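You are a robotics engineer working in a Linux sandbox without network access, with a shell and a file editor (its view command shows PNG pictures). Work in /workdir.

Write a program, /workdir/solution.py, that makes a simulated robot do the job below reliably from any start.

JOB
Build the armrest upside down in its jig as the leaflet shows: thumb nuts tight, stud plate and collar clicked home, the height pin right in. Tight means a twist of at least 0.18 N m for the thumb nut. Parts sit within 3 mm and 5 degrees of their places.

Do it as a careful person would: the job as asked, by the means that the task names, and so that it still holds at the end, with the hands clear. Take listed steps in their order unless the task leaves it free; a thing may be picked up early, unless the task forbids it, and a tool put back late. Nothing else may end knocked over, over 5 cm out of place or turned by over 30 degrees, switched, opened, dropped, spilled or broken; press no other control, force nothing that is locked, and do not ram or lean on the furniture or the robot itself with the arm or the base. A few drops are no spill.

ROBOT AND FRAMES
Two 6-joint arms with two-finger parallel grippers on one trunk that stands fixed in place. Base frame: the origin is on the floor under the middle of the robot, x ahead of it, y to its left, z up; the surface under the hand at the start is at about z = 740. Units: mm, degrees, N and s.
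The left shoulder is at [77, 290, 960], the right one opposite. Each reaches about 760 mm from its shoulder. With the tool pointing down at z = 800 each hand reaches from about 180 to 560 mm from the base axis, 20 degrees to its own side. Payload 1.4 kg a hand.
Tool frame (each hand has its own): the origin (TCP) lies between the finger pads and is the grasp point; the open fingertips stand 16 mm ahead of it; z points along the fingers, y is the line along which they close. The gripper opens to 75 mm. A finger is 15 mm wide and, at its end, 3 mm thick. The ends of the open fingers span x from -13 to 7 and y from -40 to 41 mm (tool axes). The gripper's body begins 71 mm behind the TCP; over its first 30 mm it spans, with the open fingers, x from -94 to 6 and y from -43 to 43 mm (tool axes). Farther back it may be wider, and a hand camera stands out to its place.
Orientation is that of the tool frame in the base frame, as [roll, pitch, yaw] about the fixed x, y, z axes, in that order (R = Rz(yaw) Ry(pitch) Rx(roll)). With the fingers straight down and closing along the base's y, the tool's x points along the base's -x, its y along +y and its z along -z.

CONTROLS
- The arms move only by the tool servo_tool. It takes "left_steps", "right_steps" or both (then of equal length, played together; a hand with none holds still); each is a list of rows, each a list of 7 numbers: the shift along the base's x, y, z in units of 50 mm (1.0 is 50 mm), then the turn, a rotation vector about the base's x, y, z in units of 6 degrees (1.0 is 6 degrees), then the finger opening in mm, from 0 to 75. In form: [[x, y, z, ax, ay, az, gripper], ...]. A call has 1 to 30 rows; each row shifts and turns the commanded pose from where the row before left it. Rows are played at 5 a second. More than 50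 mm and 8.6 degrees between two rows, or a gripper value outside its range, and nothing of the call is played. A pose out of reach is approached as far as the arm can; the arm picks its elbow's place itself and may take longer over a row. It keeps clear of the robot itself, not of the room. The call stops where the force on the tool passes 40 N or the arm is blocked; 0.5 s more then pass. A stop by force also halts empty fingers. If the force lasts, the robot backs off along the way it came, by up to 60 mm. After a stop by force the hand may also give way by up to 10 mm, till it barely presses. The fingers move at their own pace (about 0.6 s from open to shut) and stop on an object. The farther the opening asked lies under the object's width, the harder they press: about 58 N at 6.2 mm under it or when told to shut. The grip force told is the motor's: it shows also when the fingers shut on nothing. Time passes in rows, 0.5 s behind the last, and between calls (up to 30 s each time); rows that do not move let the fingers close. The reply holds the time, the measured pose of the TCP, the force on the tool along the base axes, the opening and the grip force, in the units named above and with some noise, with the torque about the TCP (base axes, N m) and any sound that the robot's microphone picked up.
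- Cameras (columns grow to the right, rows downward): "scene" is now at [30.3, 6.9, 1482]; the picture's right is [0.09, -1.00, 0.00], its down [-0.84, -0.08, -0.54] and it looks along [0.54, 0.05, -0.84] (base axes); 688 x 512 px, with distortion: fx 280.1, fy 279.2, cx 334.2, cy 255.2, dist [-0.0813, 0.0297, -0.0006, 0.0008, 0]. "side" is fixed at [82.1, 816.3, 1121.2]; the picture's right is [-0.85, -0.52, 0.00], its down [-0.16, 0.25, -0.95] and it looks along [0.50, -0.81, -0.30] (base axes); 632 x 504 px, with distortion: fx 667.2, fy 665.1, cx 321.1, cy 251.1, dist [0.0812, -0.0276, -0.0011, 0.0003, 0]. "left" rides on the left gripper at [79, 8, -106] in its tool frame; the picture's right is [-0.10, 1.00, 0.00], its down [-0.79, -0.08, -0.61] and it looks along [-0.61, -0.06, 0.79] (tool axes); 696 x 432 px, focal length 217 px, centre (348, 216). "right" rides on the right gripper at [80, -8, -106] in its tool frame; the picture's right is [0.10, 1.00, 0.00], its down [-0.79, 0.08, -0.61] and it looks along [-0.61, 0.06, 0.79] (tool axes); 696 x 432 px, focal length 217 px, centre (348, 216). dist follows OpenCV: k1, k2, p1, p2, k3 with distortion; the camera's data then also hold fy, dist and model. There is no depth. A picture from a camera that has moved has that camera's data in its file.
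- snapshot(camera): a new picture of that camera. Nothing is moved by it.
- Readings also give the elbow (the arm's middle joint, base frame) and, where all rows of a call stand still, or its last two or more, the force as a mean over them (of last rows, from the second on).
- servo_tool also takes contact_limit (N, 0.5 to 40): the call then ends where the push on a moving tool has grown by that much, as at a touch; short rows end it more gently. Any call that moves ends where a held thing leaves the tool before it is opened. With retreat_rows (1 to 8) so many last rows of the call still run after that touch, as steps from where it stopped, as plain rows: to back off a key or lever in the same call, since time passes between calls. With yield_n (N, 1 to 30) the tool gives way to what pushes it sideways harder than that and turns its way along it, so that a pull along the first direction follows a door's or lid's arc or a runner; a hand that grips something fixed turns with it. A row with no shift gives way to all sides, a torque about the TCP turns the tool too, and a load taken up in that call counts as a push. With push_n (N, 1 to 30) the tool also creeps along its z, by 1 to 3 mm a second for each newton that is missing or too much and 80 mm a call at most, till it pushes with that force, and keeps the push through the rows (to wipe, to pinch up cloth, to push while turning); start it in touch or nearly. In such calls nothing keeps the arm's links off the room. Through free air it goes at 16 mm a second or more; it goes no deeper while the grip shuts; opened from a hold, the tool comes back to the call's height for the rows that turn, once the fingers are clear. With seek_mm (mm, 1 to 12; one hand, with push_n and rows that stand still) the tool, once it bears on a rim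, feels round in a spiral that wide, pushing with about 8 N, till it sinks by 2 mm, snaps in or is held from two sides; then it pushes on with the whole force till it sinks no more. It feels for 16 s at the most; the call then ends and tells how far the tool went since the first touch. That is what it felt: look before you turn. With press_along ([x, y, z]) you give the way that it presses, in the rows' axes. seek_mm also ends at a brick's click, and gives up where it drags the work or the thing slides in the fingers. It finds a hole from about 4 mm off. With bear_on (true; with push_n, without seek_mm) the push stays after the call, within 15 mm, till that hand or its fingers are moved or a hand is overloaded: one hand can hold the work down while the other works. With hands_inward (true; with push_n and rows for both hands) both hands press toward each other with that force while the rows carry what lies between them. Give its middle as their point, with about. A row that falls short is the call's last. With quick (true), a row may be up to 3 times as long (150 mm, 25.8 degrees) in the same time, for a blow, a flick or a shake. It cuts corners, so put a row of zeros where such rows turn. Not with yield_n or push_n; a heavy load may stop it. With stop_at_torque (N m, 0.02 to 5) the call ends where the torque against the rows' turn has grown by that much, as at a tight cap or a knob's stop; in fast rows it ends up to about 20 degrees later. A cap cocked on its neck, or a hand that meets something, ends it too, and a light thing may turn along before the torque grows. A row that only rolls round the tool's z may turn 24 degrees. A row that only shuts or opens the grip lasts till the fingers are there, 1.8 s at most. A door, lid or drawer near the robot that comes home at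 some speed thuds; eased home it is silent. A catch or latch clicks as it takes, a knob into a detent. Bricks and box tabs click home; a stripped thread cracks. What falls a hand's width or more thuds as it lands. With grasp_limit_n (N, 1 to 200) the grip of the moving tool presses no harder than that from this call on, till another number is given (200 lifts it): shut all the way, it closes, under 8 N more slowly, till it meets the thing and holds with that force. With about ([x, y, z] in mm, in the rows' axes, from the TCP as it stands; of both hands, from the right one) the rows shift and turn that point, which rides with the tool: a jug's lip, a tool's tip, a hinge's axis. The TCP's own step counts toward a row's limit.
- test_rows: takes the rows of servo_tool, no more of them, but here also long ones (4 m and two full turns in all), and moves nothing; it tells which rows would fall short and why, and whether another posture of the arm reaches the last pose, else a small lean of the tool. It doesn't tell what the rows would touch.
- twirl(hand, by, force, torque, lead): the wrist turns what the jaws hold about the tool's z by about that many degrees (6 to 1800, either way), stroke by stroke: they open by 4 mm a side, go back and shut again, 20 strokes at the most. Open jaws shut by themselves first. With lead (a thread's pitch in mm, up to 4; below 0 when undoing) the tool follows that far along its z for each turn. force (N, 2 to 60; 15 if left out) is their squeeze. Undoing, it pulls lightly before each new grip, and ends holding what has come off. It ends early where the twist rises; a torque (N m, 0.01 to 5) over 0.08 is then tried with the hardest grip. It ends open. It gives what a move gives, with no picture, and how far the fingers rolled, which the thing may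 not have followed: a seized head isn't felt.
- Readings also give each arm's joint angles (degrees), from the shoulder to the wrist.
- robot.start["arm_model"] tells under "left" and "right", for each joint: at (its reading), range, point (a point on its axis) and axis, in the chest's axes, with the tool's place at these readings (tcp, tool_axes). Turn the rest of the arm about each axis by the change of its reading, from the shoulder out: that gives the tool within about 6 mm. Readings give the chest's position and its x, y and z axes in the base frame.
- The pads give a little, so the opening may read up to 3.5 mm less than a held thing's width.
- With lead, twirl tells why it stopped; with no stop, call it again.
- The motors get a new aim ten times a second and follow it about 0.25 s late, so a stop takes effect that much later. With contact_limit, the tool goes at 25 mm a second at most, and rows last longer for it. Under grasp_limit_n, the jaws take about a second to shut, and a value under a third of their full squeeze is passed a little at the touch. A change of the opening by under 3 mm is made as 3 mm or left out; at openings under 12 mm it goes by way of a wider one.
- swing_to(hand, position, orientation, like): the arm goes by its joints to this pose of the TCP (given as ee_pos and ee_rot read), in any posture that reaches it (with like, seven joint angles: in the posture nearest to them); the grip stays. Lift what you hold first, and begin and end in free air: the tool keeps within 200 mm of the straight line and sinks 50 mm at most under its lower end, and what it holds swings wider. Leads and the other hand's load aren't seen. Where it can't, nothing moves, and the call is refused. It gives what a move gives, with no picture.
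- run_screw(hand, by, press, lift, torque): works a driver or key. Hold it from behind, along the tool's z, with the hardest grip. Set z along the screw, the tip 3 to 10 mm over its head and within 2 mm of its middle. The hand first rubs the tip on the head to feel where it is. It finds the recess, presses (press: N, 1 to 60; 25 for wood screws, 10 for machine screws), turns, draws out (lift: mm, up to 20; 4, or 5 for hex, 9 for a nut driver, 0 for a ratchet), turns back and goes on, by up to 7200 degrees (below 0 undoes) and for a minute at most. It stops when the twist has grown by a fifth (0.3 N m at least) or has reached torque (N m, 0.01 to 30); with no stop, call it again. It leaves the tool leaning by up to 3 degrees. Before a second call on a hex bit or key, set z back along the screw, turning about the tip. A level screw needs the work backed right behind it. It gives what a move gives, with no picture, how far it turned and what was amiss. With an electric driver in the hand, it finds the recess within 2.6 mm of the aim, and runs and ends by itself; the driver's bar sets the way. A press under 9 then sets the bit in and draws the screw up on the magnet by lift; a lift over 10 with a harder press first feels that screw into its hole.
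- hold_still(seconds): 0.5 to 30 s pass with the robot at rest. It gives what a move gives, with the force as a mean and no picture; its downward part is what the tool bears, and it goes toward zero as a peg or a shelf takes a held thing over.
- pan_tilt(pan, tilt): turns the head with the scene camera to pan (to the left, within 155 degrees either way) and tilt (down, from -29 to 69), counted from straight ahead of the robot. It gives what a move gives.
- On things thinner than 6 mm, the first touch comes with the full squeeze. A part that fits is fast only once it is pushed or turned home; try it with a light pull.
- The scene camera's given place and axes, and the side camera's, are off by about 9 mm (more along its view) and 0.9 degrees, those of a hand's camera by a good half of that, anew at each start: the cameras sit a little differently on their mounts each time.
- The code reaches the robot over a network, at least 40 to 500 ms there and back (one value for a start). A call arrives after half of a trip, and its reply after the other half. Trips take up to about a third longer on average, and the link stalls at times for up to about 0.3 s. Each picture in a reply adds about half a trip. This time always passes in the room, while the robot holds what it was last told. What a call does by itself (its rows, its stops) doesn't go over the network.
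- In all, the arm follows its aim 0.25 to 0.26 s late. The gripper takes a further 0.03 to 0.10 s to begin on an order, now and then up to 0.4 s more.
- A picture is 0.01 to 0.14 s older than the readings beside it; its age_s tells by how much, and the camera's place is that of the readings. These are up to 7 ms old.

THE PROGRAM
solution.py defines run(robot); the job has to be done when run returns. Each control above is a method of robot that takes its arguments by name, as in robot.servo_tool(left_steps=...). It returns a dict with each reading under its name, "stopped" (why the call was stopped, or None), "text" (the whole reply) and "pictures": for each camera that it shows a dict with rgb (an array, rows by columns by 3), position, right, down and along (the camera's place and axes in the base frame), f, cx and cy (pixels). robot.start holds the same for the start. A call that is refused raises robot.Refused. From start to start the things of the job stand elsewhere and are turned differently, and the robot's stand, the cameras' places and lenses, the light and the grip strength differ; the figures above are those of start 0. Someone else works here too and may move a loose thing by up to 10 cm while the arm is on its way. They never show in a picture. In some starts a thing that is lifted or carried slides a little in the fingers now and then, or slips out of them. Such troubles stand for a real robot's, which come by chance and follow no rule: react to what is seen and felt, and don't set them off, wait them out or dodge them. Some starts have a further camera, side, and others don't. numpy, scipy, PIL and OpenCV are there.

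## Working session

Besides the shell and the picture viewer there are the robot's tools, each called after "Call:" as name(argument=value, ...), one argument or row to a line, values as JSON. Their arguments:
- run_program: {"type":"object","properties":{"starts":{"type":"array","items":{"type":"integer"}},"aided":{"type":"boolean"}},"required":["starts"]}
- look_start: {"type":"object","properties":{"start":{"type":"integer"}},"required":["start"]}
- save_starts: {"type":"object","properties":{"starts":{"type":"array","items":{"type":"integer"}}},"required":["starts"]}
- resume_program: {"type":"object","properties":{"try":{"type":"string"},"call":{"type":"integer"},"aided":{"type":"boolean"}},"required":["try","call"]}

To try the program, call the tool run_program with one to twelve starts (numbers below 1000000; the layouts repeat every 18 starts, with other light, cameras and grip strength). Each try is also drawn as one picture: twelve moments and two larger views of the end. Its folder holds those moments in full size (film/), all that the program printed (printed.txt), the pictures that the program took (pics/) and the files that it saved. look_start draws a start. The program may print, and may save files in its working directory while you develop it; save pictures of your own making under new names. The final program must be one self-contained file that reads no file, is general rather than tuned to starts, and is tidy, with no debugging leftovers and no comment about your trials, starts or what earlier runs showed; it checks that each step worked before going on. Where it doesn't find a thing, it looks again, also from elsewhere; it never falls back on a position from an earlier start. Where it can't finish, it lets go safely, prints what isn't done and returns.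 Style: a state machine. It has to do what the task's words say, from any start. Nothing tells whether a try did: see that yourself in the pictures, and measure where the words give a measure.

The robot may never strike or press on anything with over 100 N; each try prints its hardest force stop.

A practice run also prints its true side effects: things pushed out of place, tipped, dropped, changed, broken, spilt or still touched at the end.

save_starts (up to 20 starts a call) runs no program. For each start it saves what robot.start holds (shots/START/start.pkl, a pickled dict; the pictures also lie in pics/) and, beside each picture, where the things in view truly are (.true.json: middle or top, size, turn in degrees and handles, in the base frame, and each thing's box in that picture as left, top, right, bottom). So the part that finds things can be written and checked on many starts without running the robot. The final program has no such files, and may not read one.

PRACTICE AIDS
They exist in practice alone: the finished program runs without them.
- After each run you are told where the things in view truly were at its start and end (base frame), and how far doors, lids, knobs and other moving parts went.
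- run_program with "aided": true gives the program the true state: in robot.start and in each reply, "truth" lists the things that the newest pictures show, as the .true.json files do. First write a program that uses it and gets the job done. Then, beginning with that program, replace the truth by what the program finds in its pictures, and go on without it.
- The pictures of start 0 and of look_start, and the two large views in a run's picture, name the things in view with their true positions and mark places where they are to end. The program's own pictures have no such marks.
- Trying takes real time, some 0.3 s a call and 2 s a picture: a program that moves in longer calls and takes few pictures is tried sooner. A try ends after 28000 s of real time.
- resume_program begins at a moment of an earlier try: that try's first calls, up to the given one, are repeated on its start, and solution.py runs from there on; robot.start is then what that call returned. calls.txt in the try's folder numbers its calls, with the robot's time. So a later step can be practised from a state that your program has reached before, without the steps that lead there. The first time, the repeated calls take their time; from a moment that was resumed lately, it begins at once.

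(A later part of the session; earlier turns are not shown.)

```bash
cd /workdir; cat src/68_seats.py src/70_plan.py
```

```text
# ---------------------------------------------------------------- where the parts belong

ACROSS = rot(Z, 90)


class Seat:
    """The place of one part in the armrest."""

    def __init__(self, kind, pose, mate, edges, shorts=(0,), out=Z, snap=0.0, roomy=0.0, play=2.6):
        self.kind, self.nominal, self.mate = kind, pose, mate
        self.edges, self.travel = edges, edges[0]  # mm short of its place at which the part may catch on something
        self.snap = snap  # the last mm of the way, which take a firm push
        self.roomy = roomy  # mm along its own x to where it enters more easily
        self.play = play  # mm that it may seem to lack when it is home
        self.shorts = np.array(shorts, float)  # mm short of its place at which the fingers may let go
        self.way_out = np.asarray(out, float)
        self.part = None
        self.loose = kind is NUT

    @property
    def drift(self):
        """How far the part that this one mates with lies off its drawn place."""
        if not self.mate or not self.mate.part:
            return np.eye(4)
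        return flattened(self.mate.kind.twin(self.mate.part.pose, self.mate.nominal) @ inv(self.mate.nominal))

    @property
    def pose(self):
        return self.drift @ self.nominal

    @property
    def out(self):
        return self.drift[:3, :3] @ self.way_out

    @property
    def root(self):
        """The pad's seat: all other parts move with the pad."""
        return self.mate.root if self.mate else self

    @property
    def guides(self):
        """The seated parts whose places fix this one."""
        return [seat.part for seat in dict.fromkeys([self.mate, self.root]) if seat and seat is not self]

    def fill(self, part, views):
        """Takes a part as seated, level and at its drawn height, where the pictures show it within its play."""
        part.node.pose = self.kind.twin(self.pose, part.pose)
        part.node.cov = upright_spread(part.pose, 0.4, 0.02, 0.02, 0.5)
        Fit(views, [part.node]).settle()
        pose, chain = part.pose, [self.root.part.node] if self.mate else []
        chain.append(Node(inv(chain_pose(chain)) @ pose, upright_spread(pose, 0.5, 0.02, 0.02, 0.4)))
        self.part, part.body, part.seated = part, Body(self.kind.shape, chain), True

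    def lack(self, pose):
        """How far the middle of a part at some pose stands short of this seat."""
        middles = carry(np.array([pose, self.pose]), [self.kind.shape.centre])[:, 0]
        return (middles[0] - middles[1]) @ self.out

    def holds(self, pose, lack, slack=1.0):
        """Whether a part at some pose is in line with this seat and lacks no more than so much."""
        inside = along(self.out, -self.lack(pose), pose)
        distance, angle = apart(self.kind.twin(inside, self.pose) @ shift(*self.kind.shape.centre), self.pose @ shift(*self.kind.shape.centre))
        return distance < 2.6 * slack and angle < 4.5 * slack and -3.5 < self.lack(pose) < lack

    @property
    def top(self):
        """The height at which the next part lies on this one."""
        return self.nominal[2, 3] + self.kind.shape.solids[0].points[:, 2].max()

    def ahead(self):
        """Poses from which the part is put in."""
        return along(self.out, self.travel + 12, self.pose) @ self.kind.symmetries

    def releases(self):
        """Poses at which the part may be let go, and what each costs."""
        poses = along(self.out, self.shorts, self.pose)[:, None] @ self.kind.symmetries
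        return poses.reshape(-1, 4, 4), np.repeat((self.shorts - self.shorts[0]) / min(self.travel / 3, 15), len(self.kind.symmetries))


def armrest():
    """The seats in the order of the leaflet."""
    pad = Seat(PAD, frame(ACROSS, (0, 0, 12)), None, [16])
    plate = Seat(PLATE, frame(ACROSS, (0, 0, 32)), pad, [6], (0, 2), snap=2.5)
    strip = Seat(STRIP, frame(ACROSS, (0, 0, 48)), plate, [32])
    column = Seat(COLUMN, frame(ACROSS, (0, 0, 56)), plate, [24])
    spacers = [Seat(SPACER, frame(ACROSS, (0, y, 62)), plate, [18], (0, 3, 6)) for y in (STUD, -STUD)]
    nuts = [Seat(NUT, frame(ACROSS, (0, y, 70)), plate, [10], (5.5,)) for y in (STUD, -STUD)]
    liners = [Seat(LINER, frame(ACROSS, (0, 0.5, 121.4)), column, [30.6], (0, 4), roomy=-2),
              Seat(LINER, frame(ACROSS.T, (0, -0.1, 121.4)), column, [40, 30.6], (0, 4))]
    collar = Seat(COLLAR, frame(ACROSS, (0, 0, 143.3)), column, [18], snap=2.5)
    bracket = Seat(BRACKET, frame(ACROSS.T, (0, 0, 62)), column, [103.5], (0, 12, 24, 36, 48, 60))
    pin = Seat(PIN, frame(rot(Y, -90), (19.3, 0, 98)), column, [34, 26, 18, 11], (0, 5, 12), out=-X, play=1.1)
    return [pad, plate, strip, column] + spacers + nuts + liners + [collar, bracket, pin]
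# ---------------------------------------------------------------- ways to take a part and to put it

PAD_POINTS = np.array([point for point in grid(np.arange(-21, 6, 2.0), 0, np.arange(-6, 15.1, 1.5))
                       if FINGER_ROOM.height(point[None] + 1.5 * Y)[0] < -0.7])


def skin(shape, tools, reaches):
    """How far to either side the shape extends in front of each point of the finger pads."""
    sides = np.full((2, len(tools), len(PAD_POINTS)), -np.inf)
    for first in range(0, len(tools), 500):
        some = slice(first, first + 500)
        origins, reach = carry(tools[some], PAD_POINTS).astype(np.float32), reaches[some, None]
        for solid in shape.solids:
            planes = solid.planes.astype(np.float32)
            slope = tools[some, None, :3, 1].astype(np.float32) @ planes[:, :3].T
            cut = -(origins @ planes[:, :3].T + planes[:, 3]) / np.where(np.abs(slope) < 1e-6, 1e-6, slope)
            enter = np.maximum(np.where(slope <= -1e-6, cut, -np.inf).max(2), -reach)
            leave = np.minimum(np.where(slope > -1e-6, cut, np.inf).min(2), reach)
            sides[:, some] = np.where(enter < leave, np.maximum(sides[:, some], [leave, -enter]), sides[:, some])
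    return sides


def pinched(kind, hold, width):
    """The hold as the shutting fingers make it: the part square to the pads and midway between them."""
    axes = np.vstack([hold[:3, :3] @ axis for axis, _, _ in kind.pinches])
    axis = axes[np.abs(axes[:, 1]).argmax()]
    if kind.round:
        axis = unit(Y - hold[:3, 2] * hold[1, 2])
    hold = turned_about((0, 0, TIP - 5), turn_onto(axis * np.sign(axis[1]), Y)) @ hold
    half = skin(kind.shape, inv(hold)[None], np.array([width / 2 + 8])).max((1, 2))
    return shift(y=(half[1] - half[0]) / 2) @ hold if np.isfinite(half).all() else hold


class Grasps:
    """Poses of the tool, in a part's own frame, in which the fingers pinch it well."""

    known = {}

    def __init__(self, poses, widths, costs, skews):
        self.poses, self.widths, self.costs, self.skews = map(np.asarray, (poses, widths, costs, skews))

    @staticmethod
    def trials(kind):
        """Tool poses square to the faces that can be pinched, and the widths there."""
        tools = [frame(np.concatenate([turn_onto(Y, sign * axis) @ rot(Y, np.arange(0, 360, 10)) for sign in (1, -1)]),
                       anchors[:, None]).reshape(-1, 4, 4) for axis, _, anchors in kind.pinches]
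        return np.concatenate(tools), np.repeat([width for _, width, _ in kind.pinches], [len(some) for some in tools])

    @classmethod
    def square(cls, kind):
        if kind not in cls.known:
            tools, widths = cls.trials(kind)
            grasps = cls.rated(kind, tools @ shift(z=5 - TIP), widths, 0 * widths)
            cls.known[kind] = grasps.only(np.isfinite(grasps.costs))
        return cls.known[kind]

    @classmethod
    def askew(cls, part, arm):
        """Grasps that meet the faces at an angle, bred for a part that lies at the end of the arm's reach."""
        squares, widths = cls.trials(part.kind)
        bodies, scatter = arm.world.obstacles([part]), np.array([4, 0, 4, 28, 5, 28])
        bases = arm.dice.choice(np.flatnonzero((part.pose @ squares)[:, 2, 2] < -0.2), 40000)
        twists = arm.dice.uniform(-1, 1, (len(bases), 6)) * scatter
        twists[:, 3::2] *= arm.dice.uniform(0, 1.5, (len(bases), 1)).clip(0, 1)
        poses = part.pose @ squares[bases] @ from_twist(twists) @ shift(z=5 - TIP)
        tips = poses[:, 2, :3] @ FINGER_ROOM.corners[:4].T + poses[:, 2, 3:] - np.abs(poses[:, 2, 1:2]) * widths[bases, None] / 2
        some = np.flatnonzero((tips.min(1) > ground_under(part.middle)) & np.isfinite(strain(arm, poses, False)[0]))[:2000]
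        bases, twists = bases[some], twists[some]
        for step in (0.3, 0.2, 0.12, 0.08, 0):
            tools = squares[bases] @ from_twist(twists) @ shift(z=5 - TIP)
            grasps = cls.rated(part.kind, tools, widths[bases], np.hypot(twists[:, 3], twists[:, 5]))
            some = np.flatnonzero(np.isfinite(grasps.costs))
            grasps = grasps.only(some)
            if not step or not len(some):
                return grasps
            poses = part.pose @ grasps.poses
            reach, room = arm.reaches(poses)[1], hand_room(arm, poses, grasps.widths, bodies)
            costs = (grasps.costs + 25 / np.maximum(reach, 5) + 0.5 * np.maximum(5 - reach, 0)
                     + cramped(np.maximum(room, 1)) + 3 * np.maximum(1 - room, 0))
            best = some[grasps.varied(costs, 30)]
            parents = np.r_[best, best[(len(best) * arm.dice.uniform(0, 1, 500) ** 2).astype(int)]]
            bases, twists = bases[parents], twists[parents]
            twists[len(best):] += step * arm.dice.normal(size=(500, 6)) * [15, 0, 8, 20, 25, 20]

    @classmethod
    def rated(cls, kind, tools, widths, skews):
        """Centres the tools; their costs grow as the pads meet less of the part or its weight twists them more."""
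        sides = skin(kind.shape, tools, widths / 2 + 6 + skews / 4)
        half = np.maximum(sides.max(2), 0)
        touch = sides > half[..., None] - 1.4
        count = np.maximum(touch.sum(2), 1)
        middles = touch @ PAD_POINTS / count[..., None]
        lever = np.sum(touch * np.linalg.norm(PAD_POINTS - middles[:, :, None], axis=3), 2) / count
        lever = np.maximum(lever.mean(0), 0.1)
        depth = TIP - np.where(touch, PAD_POINTS[:, 2], TIP).min(2).max(0)
        tools = tools @ frame(place=np.outer(half[0] - half[1], Y) / 2)
        offset = np.abs(carry(inv(tools), [kind.balance])[:, 0] - middles.mean(0))
        twisting = np.hypot(offset[:, 0], offset[:, 2]) / lever + offset[:, 1] / (lever + 0.35 * widths)
        costs = 14 / count.min(0) + 4 / np.maximum(depth - 2.5, 0.1) + (skews / 13) ** 2 + 0.08 * kind.weight * twisting
        good = (count.min(0) >= 5) & (costs < 12) & (np.linalg.norm(middles[0] - middles[1], axis=1) < 0.6 * widths)
        widths = np.where(skews > 0, 2 * np.ceil(half.sum(0) / 2), widths)
        good &= (widths < 69) & (skews < 28)
        for gap in np.unique(widths[good]):
            some = np.flatnonzero(good & (widths == gap))
            good[some] = Probe.of_hand("left", gap + 4).clearance(tools[some], [Body(kind.shape, [])], 3) > 0.6
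        return cls(tools, widths, np.where(good, costs, np.inf), skews)

    def squared(self, kind):
        """The same grasps as they are once the shutting fingers have set the part square."""
        poses = [inv(pinched(kind, inv(pose), width)) if skew else pose for pose, width, skew in zip(self.poses, self.widths, self.skews)]
        return Grasps(np.reshape(poses, (-1, 4, 4)), self.widths, self.costs, self.skews)

    def only(self, some):
        return Grasps(self.poses[some], self.widths[some], self.costs[some], self.skews[some])

    def varied(self, costs, most):
        """Numbers of the cheapest grasp from each of several directions."""
        order = np.argsort(costs)[:np.isfinite(costs).sum()]
        return order[thinned(self.poses[order, :3, 1:3].reshape(-1, 6), 0.22)[:most]] if len(order) else order


def strain(arm, tools, exact=True, grace=0):
    """A cost for tool poses that grows near the limits of the arm; infinite beyond them, less some grace."""
    joints, room = arm.reaches(tools) if exact else solve_joints(arm.side, arm.roughly(tools))
    room = room if exact else room - 2
    cost = 5 / np.maximum(room, 1) + (angle_between(tools[..., :3, 2], -Z) / 65) ** 2 + (joints[..., 4] / 75) ** 2
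    return np.where((room > 3.5 - grace) & (joints[..., 2] < 155 + grace), cost, np.inf), joints


def cramped(room, grace=0):
    return np.where(room > 0.8 - grace / 1.5, 3 / np.maximum(room, 0.8) - 3 / 8 + 2 * np.maximum(0.8 - room, 0), np.inf)


def hand_room(arm, tools, widths, bodies):
    """How far the hand keeps from some bodies at each pose when it is opened a little wider than a part."""
    room = np.zeros(len(tools))
    for width in np.unique(widths):
        room[widths == width] = Probe.of_hand(arm.side, min(width + 7, 75)).clearance(tools[widths == width], bodies, 8)
    return room


def holding(arm, poses, grasps, bodies, grace=0):
    """The cost of holding a part at each of some poses by each of some grasps."""
    tools = poses[:, None] @ grasps.poses
    costs = np.full(tools.shape[:2], np.inf)
    pose, grasp = np.nonzero(tools[..., 2, 2] < 0.2)
    cost, joints = strain(arm, tools[pose, grasp], grace=grace)
    pose, grasp, joints, cost = (values[np.isfinite(cost)] for values in (pose, grasp, joints, cost))
    room = np.minimum(hand_room(arm, tools[pose, grasp], grasps.widths[grasp], bodies), arm.link_room(joints, 8, alone=True))
    costs[pose, grasp] = cost + cramped(room, grace)
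    return costs


ASIDE = Body(Shape([box((-60, 60), (-135, 135), (0, 60)), box((20, 60), (-385, -315), (0, 60))], step=100), [])


class Places:
    """Free places on the bench where a part can be laid down in order to take it anew."""

    def __init__(self, world, part, keep_off=()):
        kind, self.part = part.kind, part
        spots = grid(np.arange(-250, 131, 15), np.arange(-420, 381, 15), 0)
        spots[:, 2] = [ground_under(spot) for spot in spots]
        reach = kind.shape.radius + 8
        around = spots[:, None] + np.c_[np.vstack([circle(reach, sides=16), circle(reach / 2, sides=8)]), np.zeros(24)]
        level = np.all((BENCH.height(around * [1, 1, 0] + 4 * Z, 1) < 0) == (spots[:, 2:] > 0), 1)
        room = np.min([body.shape.height(carry(inv(body.pose), spots + height * Z), reach + 70)
                       for body in [world.leaflet, world.rests, ASIDE] + [other.body for other in world.lying([part])] + list(keep_off)
                       for height in (4, 30)], 0) - reach
        chosen = []
        for k in np.argsort(-room + 0.05 * np.abs(spots[:, 0] + 150)):
            if level[k] and room[k] > 8 and len(chosen) < 7 and all(np.linalg.norm(spots[k] - spot) > 90 for spot in chosen):
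                chosen.append(spots[k])
        downs = np.vstack([kind.rests, kind.rests * np.array([-1, -1, 1])][:1 + (len(kind.symmetries) > 1)])
        self.rests = frame(np.array([turn_onto(down, -Z) for down in downs[thinned(downs, 0.01)]]))
        self.rests[:, :3, 3] = -(self.rests[:, :3, :3] @ kind.shape.centre)
        self.rests[:, 2, 3] = -lowest(kind.shape, self.rests[:, :3, :3])
        self.stands = frame(rot(Z, np.arange(0, 360, 20)), np.reshape(chosen, (-1, 1, 3))).reshape(-1, 4, 4)
        self.leaning = [self.leans(rest) for rest in self.rests]

    def leans(self, rest):
        """Poses on an edge from which the part tips back onto this rest, and their costs."""
        kind = self.part.kind
        poses, costs = [rest], [0.0]
        for axis in (X, -X, Y, -Y):
            angles = np.arange(0, 71, 5.0)
            leaned = frame(rot(axis, angles)) @ rest
            leaned[:, 2, 3] = -lowest(kind.shape, leaned[:, :3, :3])
            rise = carry(leaned, [kind.balance])[:, 0, 2] - carry(rest, [kind.balance])[0, 2]
            for k in range(2, len(angles) - 3):
                if np.diff(rise[:k + 4]).min() > 0 and rise[k] < 13:
                    poses.append(leaned[k])
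                    costs.append(0.5 + angles[k] / 20 + rise[k] / 6)
        return np.array(poses), np.array(costs)

    def costs(self, arm, grasps, lean, grace=0):
        """For each rest, stand and grasp the cost of holding the part there, and its pose on each rest."""
        costs = np.full((len(self.rests), len(self.stands), len(grasps.poses)), np.inf)
        chosen = np.zeros((len(self.rests), len(grasps.poses), 4, 4))
        for k, (poses, extra) in enumerate(self.leaning):
            tools = poses[:None if lean else 1, None] @ grasps.poses
            rooms = np.zeros(tools.shape[:2])
            for width in np.unique(grasps.widths):
                some, outline = grasps.widths == width, hand_corners(arm.side, min(width + 7, 75))
                rooms[:, some] = (tools[:, some, 2, :3] @ outline.T).min(2) + tools[:, some, 2, 3]
            cost = cramped(np.minimum(rooms, 8), grace) + extra[:len(tools), None] + (angle_between(tools[..., :3, 2], -Z) / 50) ** 2
            best, cost = cost.argmin(0), cost.min(0)
            chosen[k], some = poses[best], np.flatnonzero(np.isfinite(cost))
            costs[k][:, some] = cost[some] + strain(arm, self.stands[:, None] @ tools[best[some], some], False, grace)[0]
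        return costs, chosen


Pick = namedtuple("Pick", "plan cost arm grasp tool")


class Plan:
    """The cheapest way to bring one part to its seat, or only out of the way, by as many grasps as it takes."""

    EXTRA_LEG = 4.0

    def __init__(self, world, arms, part, seat=None, keep_off=()):
        self.world, self.arms, self.part, self.seat, self.keep_off = world, arms, part, seat, keep_off
        self.places = self.values = None

    def seating(self, arm, grasps, grace=0):
        """For each way of letting go at the seat and each grasp the cost, and the part's poses for these ways."""
        if not self.seat:
            return np.full((1, len(grasps.poses)), np.inf), None
        poses, extra = self.seat.releases()
        costs = holding(arm, poses, grasps, self.world.obstacles([self.part]), grace) + extra[:, None]
        if self.part.kind is LINER:
            costs[:, np.abs(grasps.poses[:, 1, 1]) < 0.7] = np.inf
        pose, grasp = np.nonzero(np.isfinite(costs))
        ahead = np.tile(self.seat.ahead(), (len(self.seat.shorts), 1, 1))
        costs[pose, grasp] += strain(arm, ahead[pose] @ grasps.poses[grasp], grace=grace)[0] / 2
        return costs, poses

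    def weigh_places(self):
        """Works out what it would still cost to finish from each place."""
        self.places = Places(self.world, self.part, self.keep_off)
        self.values = np.zeros((len(self.places.rests), len(self.places.stands)))
        if not self.seat or not self.values.size:
            return
        every, tables = Grasps.square(self.part.kind), []
        for arm in self.arms:
            seating = self.seating(arm, every)[0].min(0)
            some = np.union1d(every.varied(seating + every.costs, 70), every.varied(every.costs, 110)[::1 + len(every.poses) // 900])
            grasps = every.only(some)
            tables.append((self.places.costs(arm, grasps, False)[0] + grasps.costs, self.places.costs(arm, grasps, True)[0], seating[some]))
        self.values += np.inf
        for _ in range(2):
            self.values = np.min([(lift + np.minimum(seating, self.EXTRA_LEG + 2 + (drop + self.values[..., None]).min((0, 1)))).min(2)
                                  for lift, drop, seating in tables], 0)

    def laying(self, arm, grasps, grace=0):
        """For each grasp the cost of going on by way of the table."""
        if self.places is None:
            self.weigh_places()
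        costs, poses = self.places.costs(arm, grasps, True, grace)
        return self.EXTRA_LEG + costs + self.values[..., None], poses

    def picks(self):
        """Ways to take the part where it lies, the best first."""
        kind, found = self.part.kind, []
        for askew in (False, True):
            if askew and min([np.inf] + [pick.cost for pick in found]) < (6 if kind in (PAD, PLATE, STRIP) else 30):
                break
            twins, offers = self.part.pose @ kind.symmetries[:None if kind.round and not askew else 1], []
            for arm in self.arms:
                every = Grasps.askew(self.part, arm) if askew else Grasps.square(kind)
                lifting = holding(arm, twins, every, self.world.obstacles([self.part])) + every.costs
                twin, grasp = np.nonzero(np.isfinite(lifting))
                lifting[twin, grasp] += strain(arm, along(Z, 25, twins[twin] @ every.poses[grasp]))[0] / 2
                some = np.flatnonzero(np.isfinite(lifting.min(0)))
                grasps, lifting = every.only(some), lifting[:, some]
                offers.append((arm, grasps, lifting, self.seating(arm, grasps.squared(kind))[0].min(0)))
            direct = min((lifting.min(0) + onward).min(initial=np.inf) for _, _, lifting, onward in offers)
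            for arm, grasps, lifting, onward in offers:
                some = grasps.varied(lifting.min(0), 100)
                if len(some) and direct > lifting.min() + self.EXTRA_LEG + 4:
                    onward[some] = np.minimum(onward[some], self.laying(arm, grasps.only(some).squared(kind))[0].min((0, 1), initial=np.inf))
                total = lifting + onward
                for k in grasps.varied(total.min(0), 12):
                    twin = total[:, k].argmin()
                    found.append(Pick(self, total[twin, k], arm, grasps.only([k]), twins[twin] @ grasps.poses[k]))
        return sorted(found, key=lambda pick: pick.cost)
```

```bash
cd /workdir; cat src/50_arm.py
```

```text
# ---------------------------------------------------------------- one arm with its camera

class Trouble(Exception):
    """Something went otherwise than planned; the step is to be looked at anew."""


class Missing(Trouble):
    """A part is not where it was thought to be."""

    def __init__(self, part):
        super().__init__(f"the {part.kind.name} is not where it was")
        self.part = part


class Dropped(Trouble):
    """The held part has left the fingers."""

    def __init__(self, arm):
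        super().__init__(f"the {arm.held.kind.name} has slipped out of the fingers")
        arm.held.body = None
        arm.held.lose(*(arm.pose @ inv(arm.read) @ straight(arm.before, arm.read, np.linspace(1, 0, 5)) @ arm.hold.pose))
        arm.held = arm.hold = None


class Calibration:
    """Learns from pictures of the bench how the true pose of a tool differs from its reading."""

    SWAYS = [(30.0, np.inf, 1.2, 0.25), (8.0, 4.0, 0.5, 0.12)]  # reach in joint degrees and in pictures, mm, degrees
    JITTER = spread(0.2, 0.05)
    PLAY = np.array([0.14, 0.05, 0.03, 0.03, 0.02, 0.02])

    def __init__(self, side):
        self.side = side
        self.joints, self.rows, self.misses, self.noises, self.times = [], [], [], [], []
        self.weights = np.zeros(self.features(np.zeros(6), np.zeros(6)).shape[1])
        self.count = 0

    def features(self, joints, slack):
        """Twists of the tool for one standard deviation of each cause: the stand, zero points, flex, play, mount."""
        pose, slopes = tool_pose(self.side, joints), joint_slopes(self.side, joints)
        back = np.swapaxes(pose[..., :3, :3], -1, -2)
        axes = np.broadcast_to(np.eye(3), back.shape)
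        load = np.einsum("...k,...kj->...j", pose[..., 2, :3], slopes[..., :3, :]) / [9, 8, 6, 4, 3, 3]
        return np.concatenate([
            np.concatenate([back, 0 * back], -2) * [9, 9, 3],
            twist_of_turns(pose, np.array([500, 0, TABLE_HEIGHT]), axes) * [0.2, 0.2, 1.0],
            slopes * [0.6, 1.3, 1.3, 2.3, 1.5, 2.5],
            slopes * load[..., None, :] * 0.8,
            slopes * slack[..., None, :] * 0.05,
            np.broadcast_to(np.sqrt(spread(1.0, 0.35)), slopes.shape)], -1)

    def sway(self, joints, time):
        """Covariance of the unexplained rest with that of each sample (..., samples, 6)."""
        far = np.sum(((joints[..., None, :] - np.array(self.joints)) * [1, 1, 1, 0.7, 0.7, 0.4]) ** 2, -1)
        age = np.abs(np.asarray(time)[..., None] - np.array(self.times))
        return sum(np.exp(-0.5 * far / reach ** 2 - age / memory)[..., None] * np.diag(spread(mm, degrees))
                   for reach, memory, mm, degrees in self.SWAYS)

    def play(self, joints, slack):
        return (joint_slopes(self.side, joints) @ (slack * self.PLAY)[..., None])[..., 0]

    def learn(self, joints, slack, miss, noise):
        samples = self.joints, self.rows, self.misses, self.noises, self.times
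        new = joints, self.features(joints, slack), miss - self.play(joints, slack), noise + self.JITTER, self.count
        for kept, value in zip(samples, new):
            kept.append(value)
            if len(kept) > 70:
                del kept[12]
        self.count += 1
        n, rows = len(self.joints), np.vstack(self.rows)
        cov = np.einsum("ijk,kl->ikjl", self.sway(np.array(self.joints), self.times), np.eye(6))
        cov[np.arange(n), :, np.arange(n)] += self.noises
        self.info = np.linalg.inv(cov.reshape(6 * n, 6 * n) + rows @ rows.T)
        self.pulls = (self.info @ np.concatenate(self.misses)).reshape(n, 6)
        self.weights = rows.T @ self.pulls.ravel()

    def miss(self, joints, slack):
        """The twist from the read pose to the true one."""
        miss = self.features(joints, slack) @ self.weights + self.play(joints, slack)
        return miss + np.sum(self.sway(joints, self.count - 0.5) * self.pulls, -2) if self.joints else miss

    def doubt(self, joints, slack):
        row = self.features(joints, slack)
        cov = row @ row.T + self.JITTER + sum(spread(mm, degrees) for _, _, mm, degrees in self.SWAYS)
        if self.joints:
            shared = row @ np.vstack(self.rows).T + np.hstack([np.diag(s) for s in self.sway(joints, self.count - 0.5)])
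            cov = cov - shared @ self.info @ shared.T
        return cov


def steps_between(poses):
    """Shifts and turns (base axes) that lead from each pose to the next."""
    turns = Rotation.from_matrix(poses[1:, :3, :3] @ np.swapaxes(poses[:-1, :3, :3], 1, 2))
    return np.c_[np.diff(poses[:, :3, 3], axis=0), turns.as_rotvec(degrees=True)]


def straight(start, end, shares):
    """Poses along the straight way between two poses."""
    return start @ from_twist(np.asarray(shares)[:, None] * to_twist(inv(start) @ end))


def eased(count):
    """Shares of a way for so many rows, with a gentle start and end."""
    weights = np.minimum(np.minimum(np.arange(1, count + 1), np.arange(count, 0, -1)), 2.5)
    return np.r_[0, np.cumsum(weights)] / weights.sum()


class Arm:
    """Moves one arm to true poses in the bench frame, and looks with its camera."""

    HOME = {"left": np.array([25, -5, 112, 73, 0, 0.0]), "right": np.array([-5, -15, 115, 73, 0, 0.0])}
    MARGIN = 11.0
    RUN_UP = np.array([0.6, 0.8, 1.0, 1.0, 1.0, 1.5])  # degrees that take up the friction and play of each joint

    def __init__(self, robot, side):
        self.robot, self.side = robot, side
        self.world = self.other = None
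        self.calibration = Calibration(side)
        self.dice = np.random.default_rng(1)
        self.mount = self.held = self.hold = self.shown = self.emphasis = self.view = None
        self.order, self.pinch, self.clicks = 75.0, 0.0, 0
        self.slack, self.joints = np.zeros(6), joints_of(side, robot.start)
        self.note(robot.start)
        self.before = self.read

    # ------------------------------------------------ readings

    def note(self, reply):
        self.reply = reply
        self.gap = reply[self.side + "_finger_gap"]
        self.read = pose_of(self.side, reply)
        self.note_joints(solve_joints(self.side, self.read)[0])

    def note_joints(self, joints):
        """The links lag behind the motors by the play of the gears."""
        self.slack = np.clip(self.slack - (joints - self.joints) / 0.15, -1, 1)
        self.joints = joints

    @property
    def pose(self):
        return self.world.base @ self.read @ from_twist(self.calibration.miss(self.joints, self.slack))

    def pose_at(self, joints):
        return self.world.base @ tool_pose(self.side, joints) @ from_twist(self.calibration.miss(joints, 0 * joints))

    def aim(self, poses):
        """The readings at which the tool is truly at these poses, their joints, and the room to the limits."""
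        wanted = inv(self.world.base) @ poses
        joints, room = solve_joints(self.side, wanted)
        for _ in range(2):
            read = wanted @ inv(from_twist(self.calibration.miss(joints, 0 * joints)))
            joints, room = solve_joints(self.side, read)
        return read, joints, room

    def roughly(self, poses):
        """The readings for many poses, with only the arm's usual miss allowed for."""
        usual = np.array([-SIDES[self.side] * 10, 45, 70, 50, 0, 0.0])
        read = tool_pose(self.side, usual)
        return along(read[:3, :3] @ self.calibration.miss(usual, 0 * usual)[:3], -1, inv(self.world.base) @ poses)

    def reaches(self, poses):
        """Joints and room for many poses; those far out of reach are not worked out exactly."""
        joints, room = solve_joints(self.side, inv(self.world.base) @ poses)
        close = np.flatnonzero(room > -22)
        for first in range(0, len(close), 1000):
            some = close[first:first + 1000]
            _, joints[some], room[some] = self.aim(poses[some])
        return joints, room

    # ------------------------------------------------ room to move

    def balls(self, joints):
        centres, radii = link_balls(self.side, joints)
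        hand = carry(tool_pose(self.side, joints), [(-44, 0, -110), (-40, 0, -55), (-5, 0, -10), (80, 0, -115)])
        return carry(self.world.base, np.concatenate([centres, hand], -2)), np.r_[radii, 55, 70, 50, 35]

    def link_room(self, joints, limit=20.0, alone=False):
        """How far the links keep from the bench and the other arm, and the hand from its own arm."""
        centres, radii = self.balls(joints)
        room = np.full(len(joints), float(limit))
        for body in self.world.obstacles(but=[self.held]):
            height = body.shape.height(carry(inv(body.pose), centres[:, 2:-4]), 70 + limit) - radii[2:-4]
            room = np.minimum(room, height.min(1))
        others, other_radii = self.other.balls(self.HOME[self.other.side] if alone else self.other.joints)
        between = np.linalg.norm(centres[:, :, None] - others, axis=3) - radii[:, None] - other_radii
        own = np.linalg.norm(centres[:, -4:, None] - centres[:, None, :8], axis=3) - radii[-4:, None] - radii[:8]
        return np.minimum(room, np.minimum(between.min((1, 2)) - 10, own.min((1, 2))))

    def free_room(self, joints, limit=20.0):
        """How far arm, hand and load keep from everything at these joints."""
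        poses, bodies = self.pose_at(joints), self.world.obstacles(but=[self.held])
        room = np.minimum(self.link_room(joints, limit),
                          Probe.of_hand(self.side, self.gap).clearance(poses, bodies, limit))
        if self.held:
            load = Probe.of_shape(self.held.kind.shape, self.hold.pose)
            centres, radii = self.balls(joints)
            own = load.height(carry(inv(poses), centres[:, :11]), 70 + limit) - radii[:11]
            room = np.minimum(room, np.minimum(load.clearance(poses, bodies, limit), own.min(1)))
        return room

    def sweep(self, start, end):
        """About how many millimetres the hand and its load move between two sets of joints."""
        return np.linalg.norm((end - start) * [8, 8, 7, 4.5, 3.5, 2.5], axis=-1)

    def route(self, goal):
        """Joints through which the arm gets to a goal without coming near anything."""
        start = self.joints
        ends = np.minimum(self.free_room(np.array([start, goal])), self.MARGIN) - 0.5

        def free(a, b):
            joints = np.linspace(a, b, int(self.sweep(a, b) / 12) + 2)
            need = np.minimum(ends[0] + 0.08 * self.sweep(start, joints), ends[1] + 0.08 * self.sweep(goal, joints))
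            need = np.minimum(need, self.MARGIN)
            return all((self.free_room(joints[k::3], self.MARGIN) >= need[k::3]).all() for k in range(min(3, len(joints))))

        if free(start, goal):
            return [goal]
        trees = [[start]], [[goal]]
        for attempt in range(50):
            share = np.clip(self.dice.uniform(-0.3, 1.3, (12, 1)), 0, 1)
            vias = start + share * (goal - start) + self.dice.uniform(0.3, 1.6, (12, 1)) * [0, -8, 0, 4, 0, 0]
            vias += self.dice.normal(size=(12, 6)) * [5, 8, 10, 10, 10, 15] * self.dice.uniform(0, 0.6 + attempt / 10, (12, 1))
            vias = np.clip(vias, JOINT_RANGE[:, 0] + [6, 6, 28, 3, 12, 3], JOINT_RANGE[:, 1] - [6, 6, 15, 3, 12, 3])
            vias = vias[self.free_room(vias) > self.MARGIN + 3]
            for via in sorted(vias, key=lambda via: self.sweep(start, via) + self.sweep(via, goal))[:4]:
                joined = []
                for tree in trees:
                    nearest = min(tree, key=lambda way: self.sweep(way[-1], via))
                    way = next((way + [via] for way in (tree[0], nearest)[:len(tree)] if free(way[-1], via)), None)
                    if way:
                        tree.append(way)
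                        joined.append(way)
                if len(joined) == 2:
                    return joined[0][1:] + joined[1][-2::-1]
        raise Trouble(f"the {self.side} arm finds no free way")

    # ------------------------------------------------ moves

    def play(self, steps, **options):
        """Plays shifts and turns (base axes, mm and degrees); tells why they were stopped, if they were."""
        rows = np.c_[np.asarray(steps, float) / [50, 50, 50, 6, 6, 6], np.full(len(steps), self.order)].tolist()
        for first in range(0, len(rows), 30):
            self.before = self.read
            self.note(self.robot.servo_tool(**{self.side + "_steps": rows[first:first + 30]}, **options))
            self.clicks += "snap" in self.reply["text"] or "click" in self.reply["text"]
            if self.held and self.order == 0 and self.gap < 0.5 * self.pinch:
                raise Dropped(self)
            if self.reply["stopped"]:
                break
        return self.reply["stopped"]

    def press(self, way, newtons, seconds, **options):
        """Creeps in a direction of the bench frame until the tool pushes with a force."""
        way = self.world.base[:3, :3].T @ way
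        return self.play(np.zeros((int(5 * seconds), 6)), push_n=newtons, press_along=way.tolist(), **options)

    def nudge(self, way, distance, pace=2.5):
        """Shifts the aim of the motors in a direction of the bench frame, wherever the tool is held up."""
        count = int(distance / pace) + 1
        self.play(np.outer(np.r_[np.ones(count), 0], np.r_[self.world.base[:3, :3].T @ way, 0, 0, 0]) * distance / count)

    def swing(self, way):
        """Moves through some sets of joints."""
        corners = np.array([self.joints] + list(way))
        lengths = np.r_[0, np.cumsum(self.sweep(corners[:-1], corners[1:]) + 1e-6)]
        most = np.array([36, 8.0] if self.held is None else [28, 7.0])
        for count in range(1, 400):
            joints = np.array([np.interp(eased(count) * lengths[-1], lengths, column) for column in corners.T]).T
            steps = steps_between(tool_pose(self.side, joints))
            if (np.linalg.norm(steps.reshape(-1, 2, 3), axis=2) < most).all():
                break
        slack = self.slack
        stopped = self.play(steps)
        if stopped:
            raise Trouble(f"the {self.side} arm was stopped on its way: {stopped}")
        reached = self.joints
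        self.slack, self.joints = slack, joints[0]
        for passed in joints[1:]:
            self.note_joints(passed)
        self.joints = reached
        if apart(self.read, tool_pose(self.side, corners[-1]))[0] > 25:
            raise Trouble(f"the {self.side} arm fell short")

    def travel(self, goal):
        self.swing(self.route(goal))

    def go_home(self):
        if self.sweep(self.joints, self.HOME[self.side]) > 40:
            self.travel(self.HOME[self.side])

    def line(self, pose, pace=15.0, gain=1.0, **options):
        """Moves straight to a true pose, by at most so many millimetres a row."""
        read = self.reading_for(pose)
        distance, angle = apart(self.read, read)
        count = int(max(distance / pace, angle / min(pace / 2, 6))) + 1
        return self.play(steps_between(straight(self.read, read, gain * eased(count + (count > 2)))), **options)

    def land(self, pose, out, beyond=0.0):
        """Comes to a pose from a little way out, each joint from one side, so that friction and play act alike each time."""
        wanted, top = self.aim(along(out, np.array([0.0, 10]), pose))[1]
        sides = np.where(top - wanted < -0.1, -1, 1)
        tops = top + np.outer([1, 0.5, 0], sides * np.maximum(self.RUN_UP - np.abs(top - wanted), 0))
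        room = self.free_room(tops, 3)
        top = tops[np.argmax(room >= room[2] - 0.5)]
        read, way = self.reading_for(pose, sides), self.world.base[:3, :3].T @ out
        miss = read[:3, 3] - self.read[:3, 3]
        chance = np.clip(0.4 * (miss - way * (miss @ way)), -0.4, 0.4) + way * np.clip(0.6 * miss @ way, -1, 1)
        read = along(chance, -1, read)
        peak = tool_pose(self.side, top + solve_joints(self.side, read)[0] - wanted)
        rising = straight(self.read, peak, eased(int(max(np.divide(apart(self.read, peak), (14, 5)))) + 1))
        heights = np.r_[np.linspace(7.5, -beyond, 4 + int(beyond / 2.5)), -beyond]
        falling = straight(peak, along(way, heights[0], read), np.arange(4) / 4)
        stopped = self.play(steps_between(np.concatenate([rising, falling, along(way, heights, read)])))
        if stopped:
            raise Trouble(f"the {self.side} hand was stopped: {stopped}")
        self.slack = np.clip(self.slack + (top - wanted) / 0.15, -1, 1)

    def reading_for(self, pose, slack=None):
        """The reading at which the tool is truly at a pose, come to straight from here or with the play given."""
        wanted, joints, play = inv(self.world.base) @ pose, self.joints, self.slack
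        for _ in range(3):
            read = wanted @ inv(from_twist(self.calibration.miss(joints, play)))
            joints, room = solve_joints(self.side, read)
            play = np.clip(self.slack - (joints - self.joints) / 0.15, -1, 1) if slack is None else slack
        if room < -3:
            raise Trouble(f"the {self.side} arm does not reach that far")
        return read

    def arrive(self, pose, within=1.5, tries=4, pace=15.0):
        """Moves straight to a pose and makes up for what friction and sag hold back."""
        for attempt in range(tries):
            distance, angle = apart(self.pose, pose)
            if max(distance, 1.5 * angle) < within:
                break
            stopped = self.line(pose, pace, gain=1.0 if distance > 3 else 0.75)
            if stopped:
                raise Trouble(f"the {self.side} hand was stopped: {stopped}")

    def grip(self, opening, **options):
        self.order = float(np.clip(opening, 0, 75))
        self.play(np.zeros((1, 6)), **options)

    # ------------------------------------------------ the camera

    def snapshot(self):
        return self.robot.snapshot(camera=self.side)["pictures"][self.side]

    def hand_bodies(self, tool, trust=0.0):
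        return ([Body(FINGERS[sign], [tool, Node(shift(y=sign * self.gap / 2))], trust, 0.9 * (trust == 0)) for sign in (1, -1)]
                + [Body(PALM_SHAPE, [tool], 0, 1)])

    def find_mount(self):
        """Finds from the fingers' outlines where the camera truly sits on the hand."""
        tool, views = Node(np.eye(4)), []
        mount = Node(None, spread(4.5, 0.3))
        for opening in (30, 75):
            self.grip(opening)
            self.play(np.zeros((2, 6)))
            picture = self.snapshot()
            views.append(View(picture, [tool, mount], self.hand_bodies(tool, trust=1.0)))
        mount.pose = inv(self.read) @ camera_pose(picture)
        fit = Fit(views, [mount])
        fit.capture(30)
        fit.capture(8)
        fit.settle()
        self.mount = Node(mount.pose)
        self.lens = views[0]
        return min(support([view], finger)[1] for view in views for finger in view.bodies[:2]) > 0.4

    def look(self, loose=(), pressed=False):
        """Takes a picture, places the hand and the loose parts by it, and returns it if the bench fits."""
        picture = self.snapshot()
        start, doubt = self.pose, self.calibration.doubt(self.joints, self.slack) + pressed * spread(2, 0.5)
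        tool = Node(start)
        bodies = [body for body in self.world.in_sight() if not self.held or body is not self.held.body]
        view = View(picture, [tool, self.mount], bodies + self.hand_bodies(tool) + self.other.as_seen())
        if self.held:
            self.held.body = Body(self.held.kind.shape, [tool, self.hold], trust=0, blur=1)
            view.bodies.append(self.held.body)
        nodes = [part.node for part in loose]
        before = [node.pose for node in nodes]
        for widen in (1.5, 5.0):
            tool.pose, tool.cov = start, doubt * widen ** 2
            for node, pose in zip(nodes, before):
                node.pose = pose
            fit = Fit([view], [tool] + nodes)
            Fit([view.without(loose)], [tool]).capture(int(np.clip(3.5 * np.sqrt(np.trace(tool.cov)), 6, 44)))
            for node in nodes:
                if np.trace(node.cov) > 1.5:
                    Fit([view], [node]).capture(int(np.clip(2.5 * np.sqrt(np.trace(node.cov)), 6, 30)))
            fit.settle()
            counts = np.array([support([view], body) for body in view.bodies if body.trust])
            view.quality = counts[:, 0] @ counts[:, 1] / max(counts[:, 0].sum(), 1)
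            if view.quality > 0.42 and counts[:, 0].sum() > 400:
                break
        else:
            for node, pose in zip(nodes, before):
                node.pose = pose
            tool.pose, view.quality = start, 0
        self.view = view
        if not view.quality:
            return None
        for node in nodes:
            node.cov = fit.cov_of(node) + upright_spread(node.pose, 0.2, 0.02, 0.02, 0.2)
        tool.cov = fit.cov_of(tool)
        if not pressed:
            self.calibration.learn(self.joints, self.slack, to_twist(inv(self.world.base @ self.read) @ tool.pose), tool.cov)
        return view

    def with_load(self, node):
        """The last picture with the held part at a node in the tool's frame, and that part's body."""
        view = copy.copy(self.view)
        body = Body(self.held.kind.shape, [view.chain[0], node])
        body.emphasis = self.emphasis
        view.bodies = [other for other in view.bodies if other is not self.held.body] + [body]
        return view, body

    def hold_seen(self, start, mm, degrees):
        """Where the last picture shows the held part, searched from a pose; with the edges that it lies on."""
        node = Node(start, slip_spread(start, mm, degrees))
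        view, body = self.with_load(node)
        fit = Fit([view], [node])
        if mm > 1.5:
            fit.capture(int(min(4 * mm, 36)))
        fit.settle()
        return node.pose, Match(view, body, 3)

    def note_edges(self):
        """Remembers which edges of the held part the camera makes out."""
        match = Match(*self.with_load(Node(self.shown)), 3, spacing=0.01)
        share = 0.35
        if self.emphasis is None:
            self.emphasis, share = np.full(len(self.held.kind.shape.points), 0.4), 0.9
        if len(match.index):
            votes = match.nearest(np.zeros(len(match.index)), 0.8)[1]
            self.emphasis[match.index] += share * (0.05 + votes - self.emphasis[match.index])

    def as_seen(self):
        """The hand as a thing in the way of the other camera."""
        return [Body(BODY_ROOM[self.side], [Node(self.pose)], 0, 25)]

    def shows(self, cameras, points):
        """How well cameras (n) would show points (m): pixels a millimetre, 0 behind the hand or outside."""
        mask = np.ones(self.lens.size[::-1], np.uint8)
        for body in self.hand_bodies(Node(np.eye(4))) + ([Body(self.held.kind.shape, [self.hold])] if self.held else []):
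            for solid in body.shape.solids:
                corners = self.lens.pixels(carry(inv(self.mount.pose) @ body.pose, solid.points))
                cv2.fillConvexPoly(mask, cv2.convexHull(np.clip(corners, -3000, 3000).astype(np.int32)), 0)
        mask = cv2.erode(mask, np.ones((17, 17)), borderValue=0)
        seen = carry(inv(cameras), points)
        pixels = np.clip(self.lens.pixels(seen), 0, self.lens.size - 1).astype(int)
        return mask[pixels[..., 1], pixels[..., 0]] * (seen[..., 2] > 30) * self.lens.focal[0] / np.linalg.norm(seen, axis=-1)

    def viewpoints(self, targets, distances, count=5000):
        """Random free joints from which the camera looks down on one of the targets, with the camera's poses."""
        uniform = self.dice.uniform
        ray = unit(np.c_[uniform(-0.7, 0.7, count), uniform(-0.7, -0.15, count), np.ones(count)])
        across = unit(np.cross(Y, ray))
        sight = rot(Z, uniform(0, 360, count)) @ rot(Y, 180 - np.degrees(np.arccos(uniform(0.5, 1, count))))
        turn = sight @ rot(Z, uniform(0, 360, count)) @ np.stack([across, np.cross(ray, across), ray], 1)
        cameras = frame(turn, targets[self.dice.integers(len(targets), size=count)] - sight[..., 2] * uniform(*distances, (count, 1)))
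        joints, room = self.reaches(cameras @ inv(self.mount.pose))
        easy = (room > 7) & (np.abs(joints[:, 4]) < 70) & (joints[:, 2] < 155) & (joints[:, 3] > -55)
        easy = np.flatnonzero(easy)[:700]
        easy = easy[self.free_room(joints[easy], self.MARGIN + 6) > self.MARGIN + 5]
        return joints[easy], cameras[easy]

    def visit_best(self, joints, worth):
        """Goes to the worthiest of some viewpoints that it finds a way to; tells whether there was one."""
        for k in np.argsort(-worth)[:min(5, np.sum(worth > 0))]:
            try:
                self.travel(joints[k])
                return True
            except Trouble:
                continue
        return False
```

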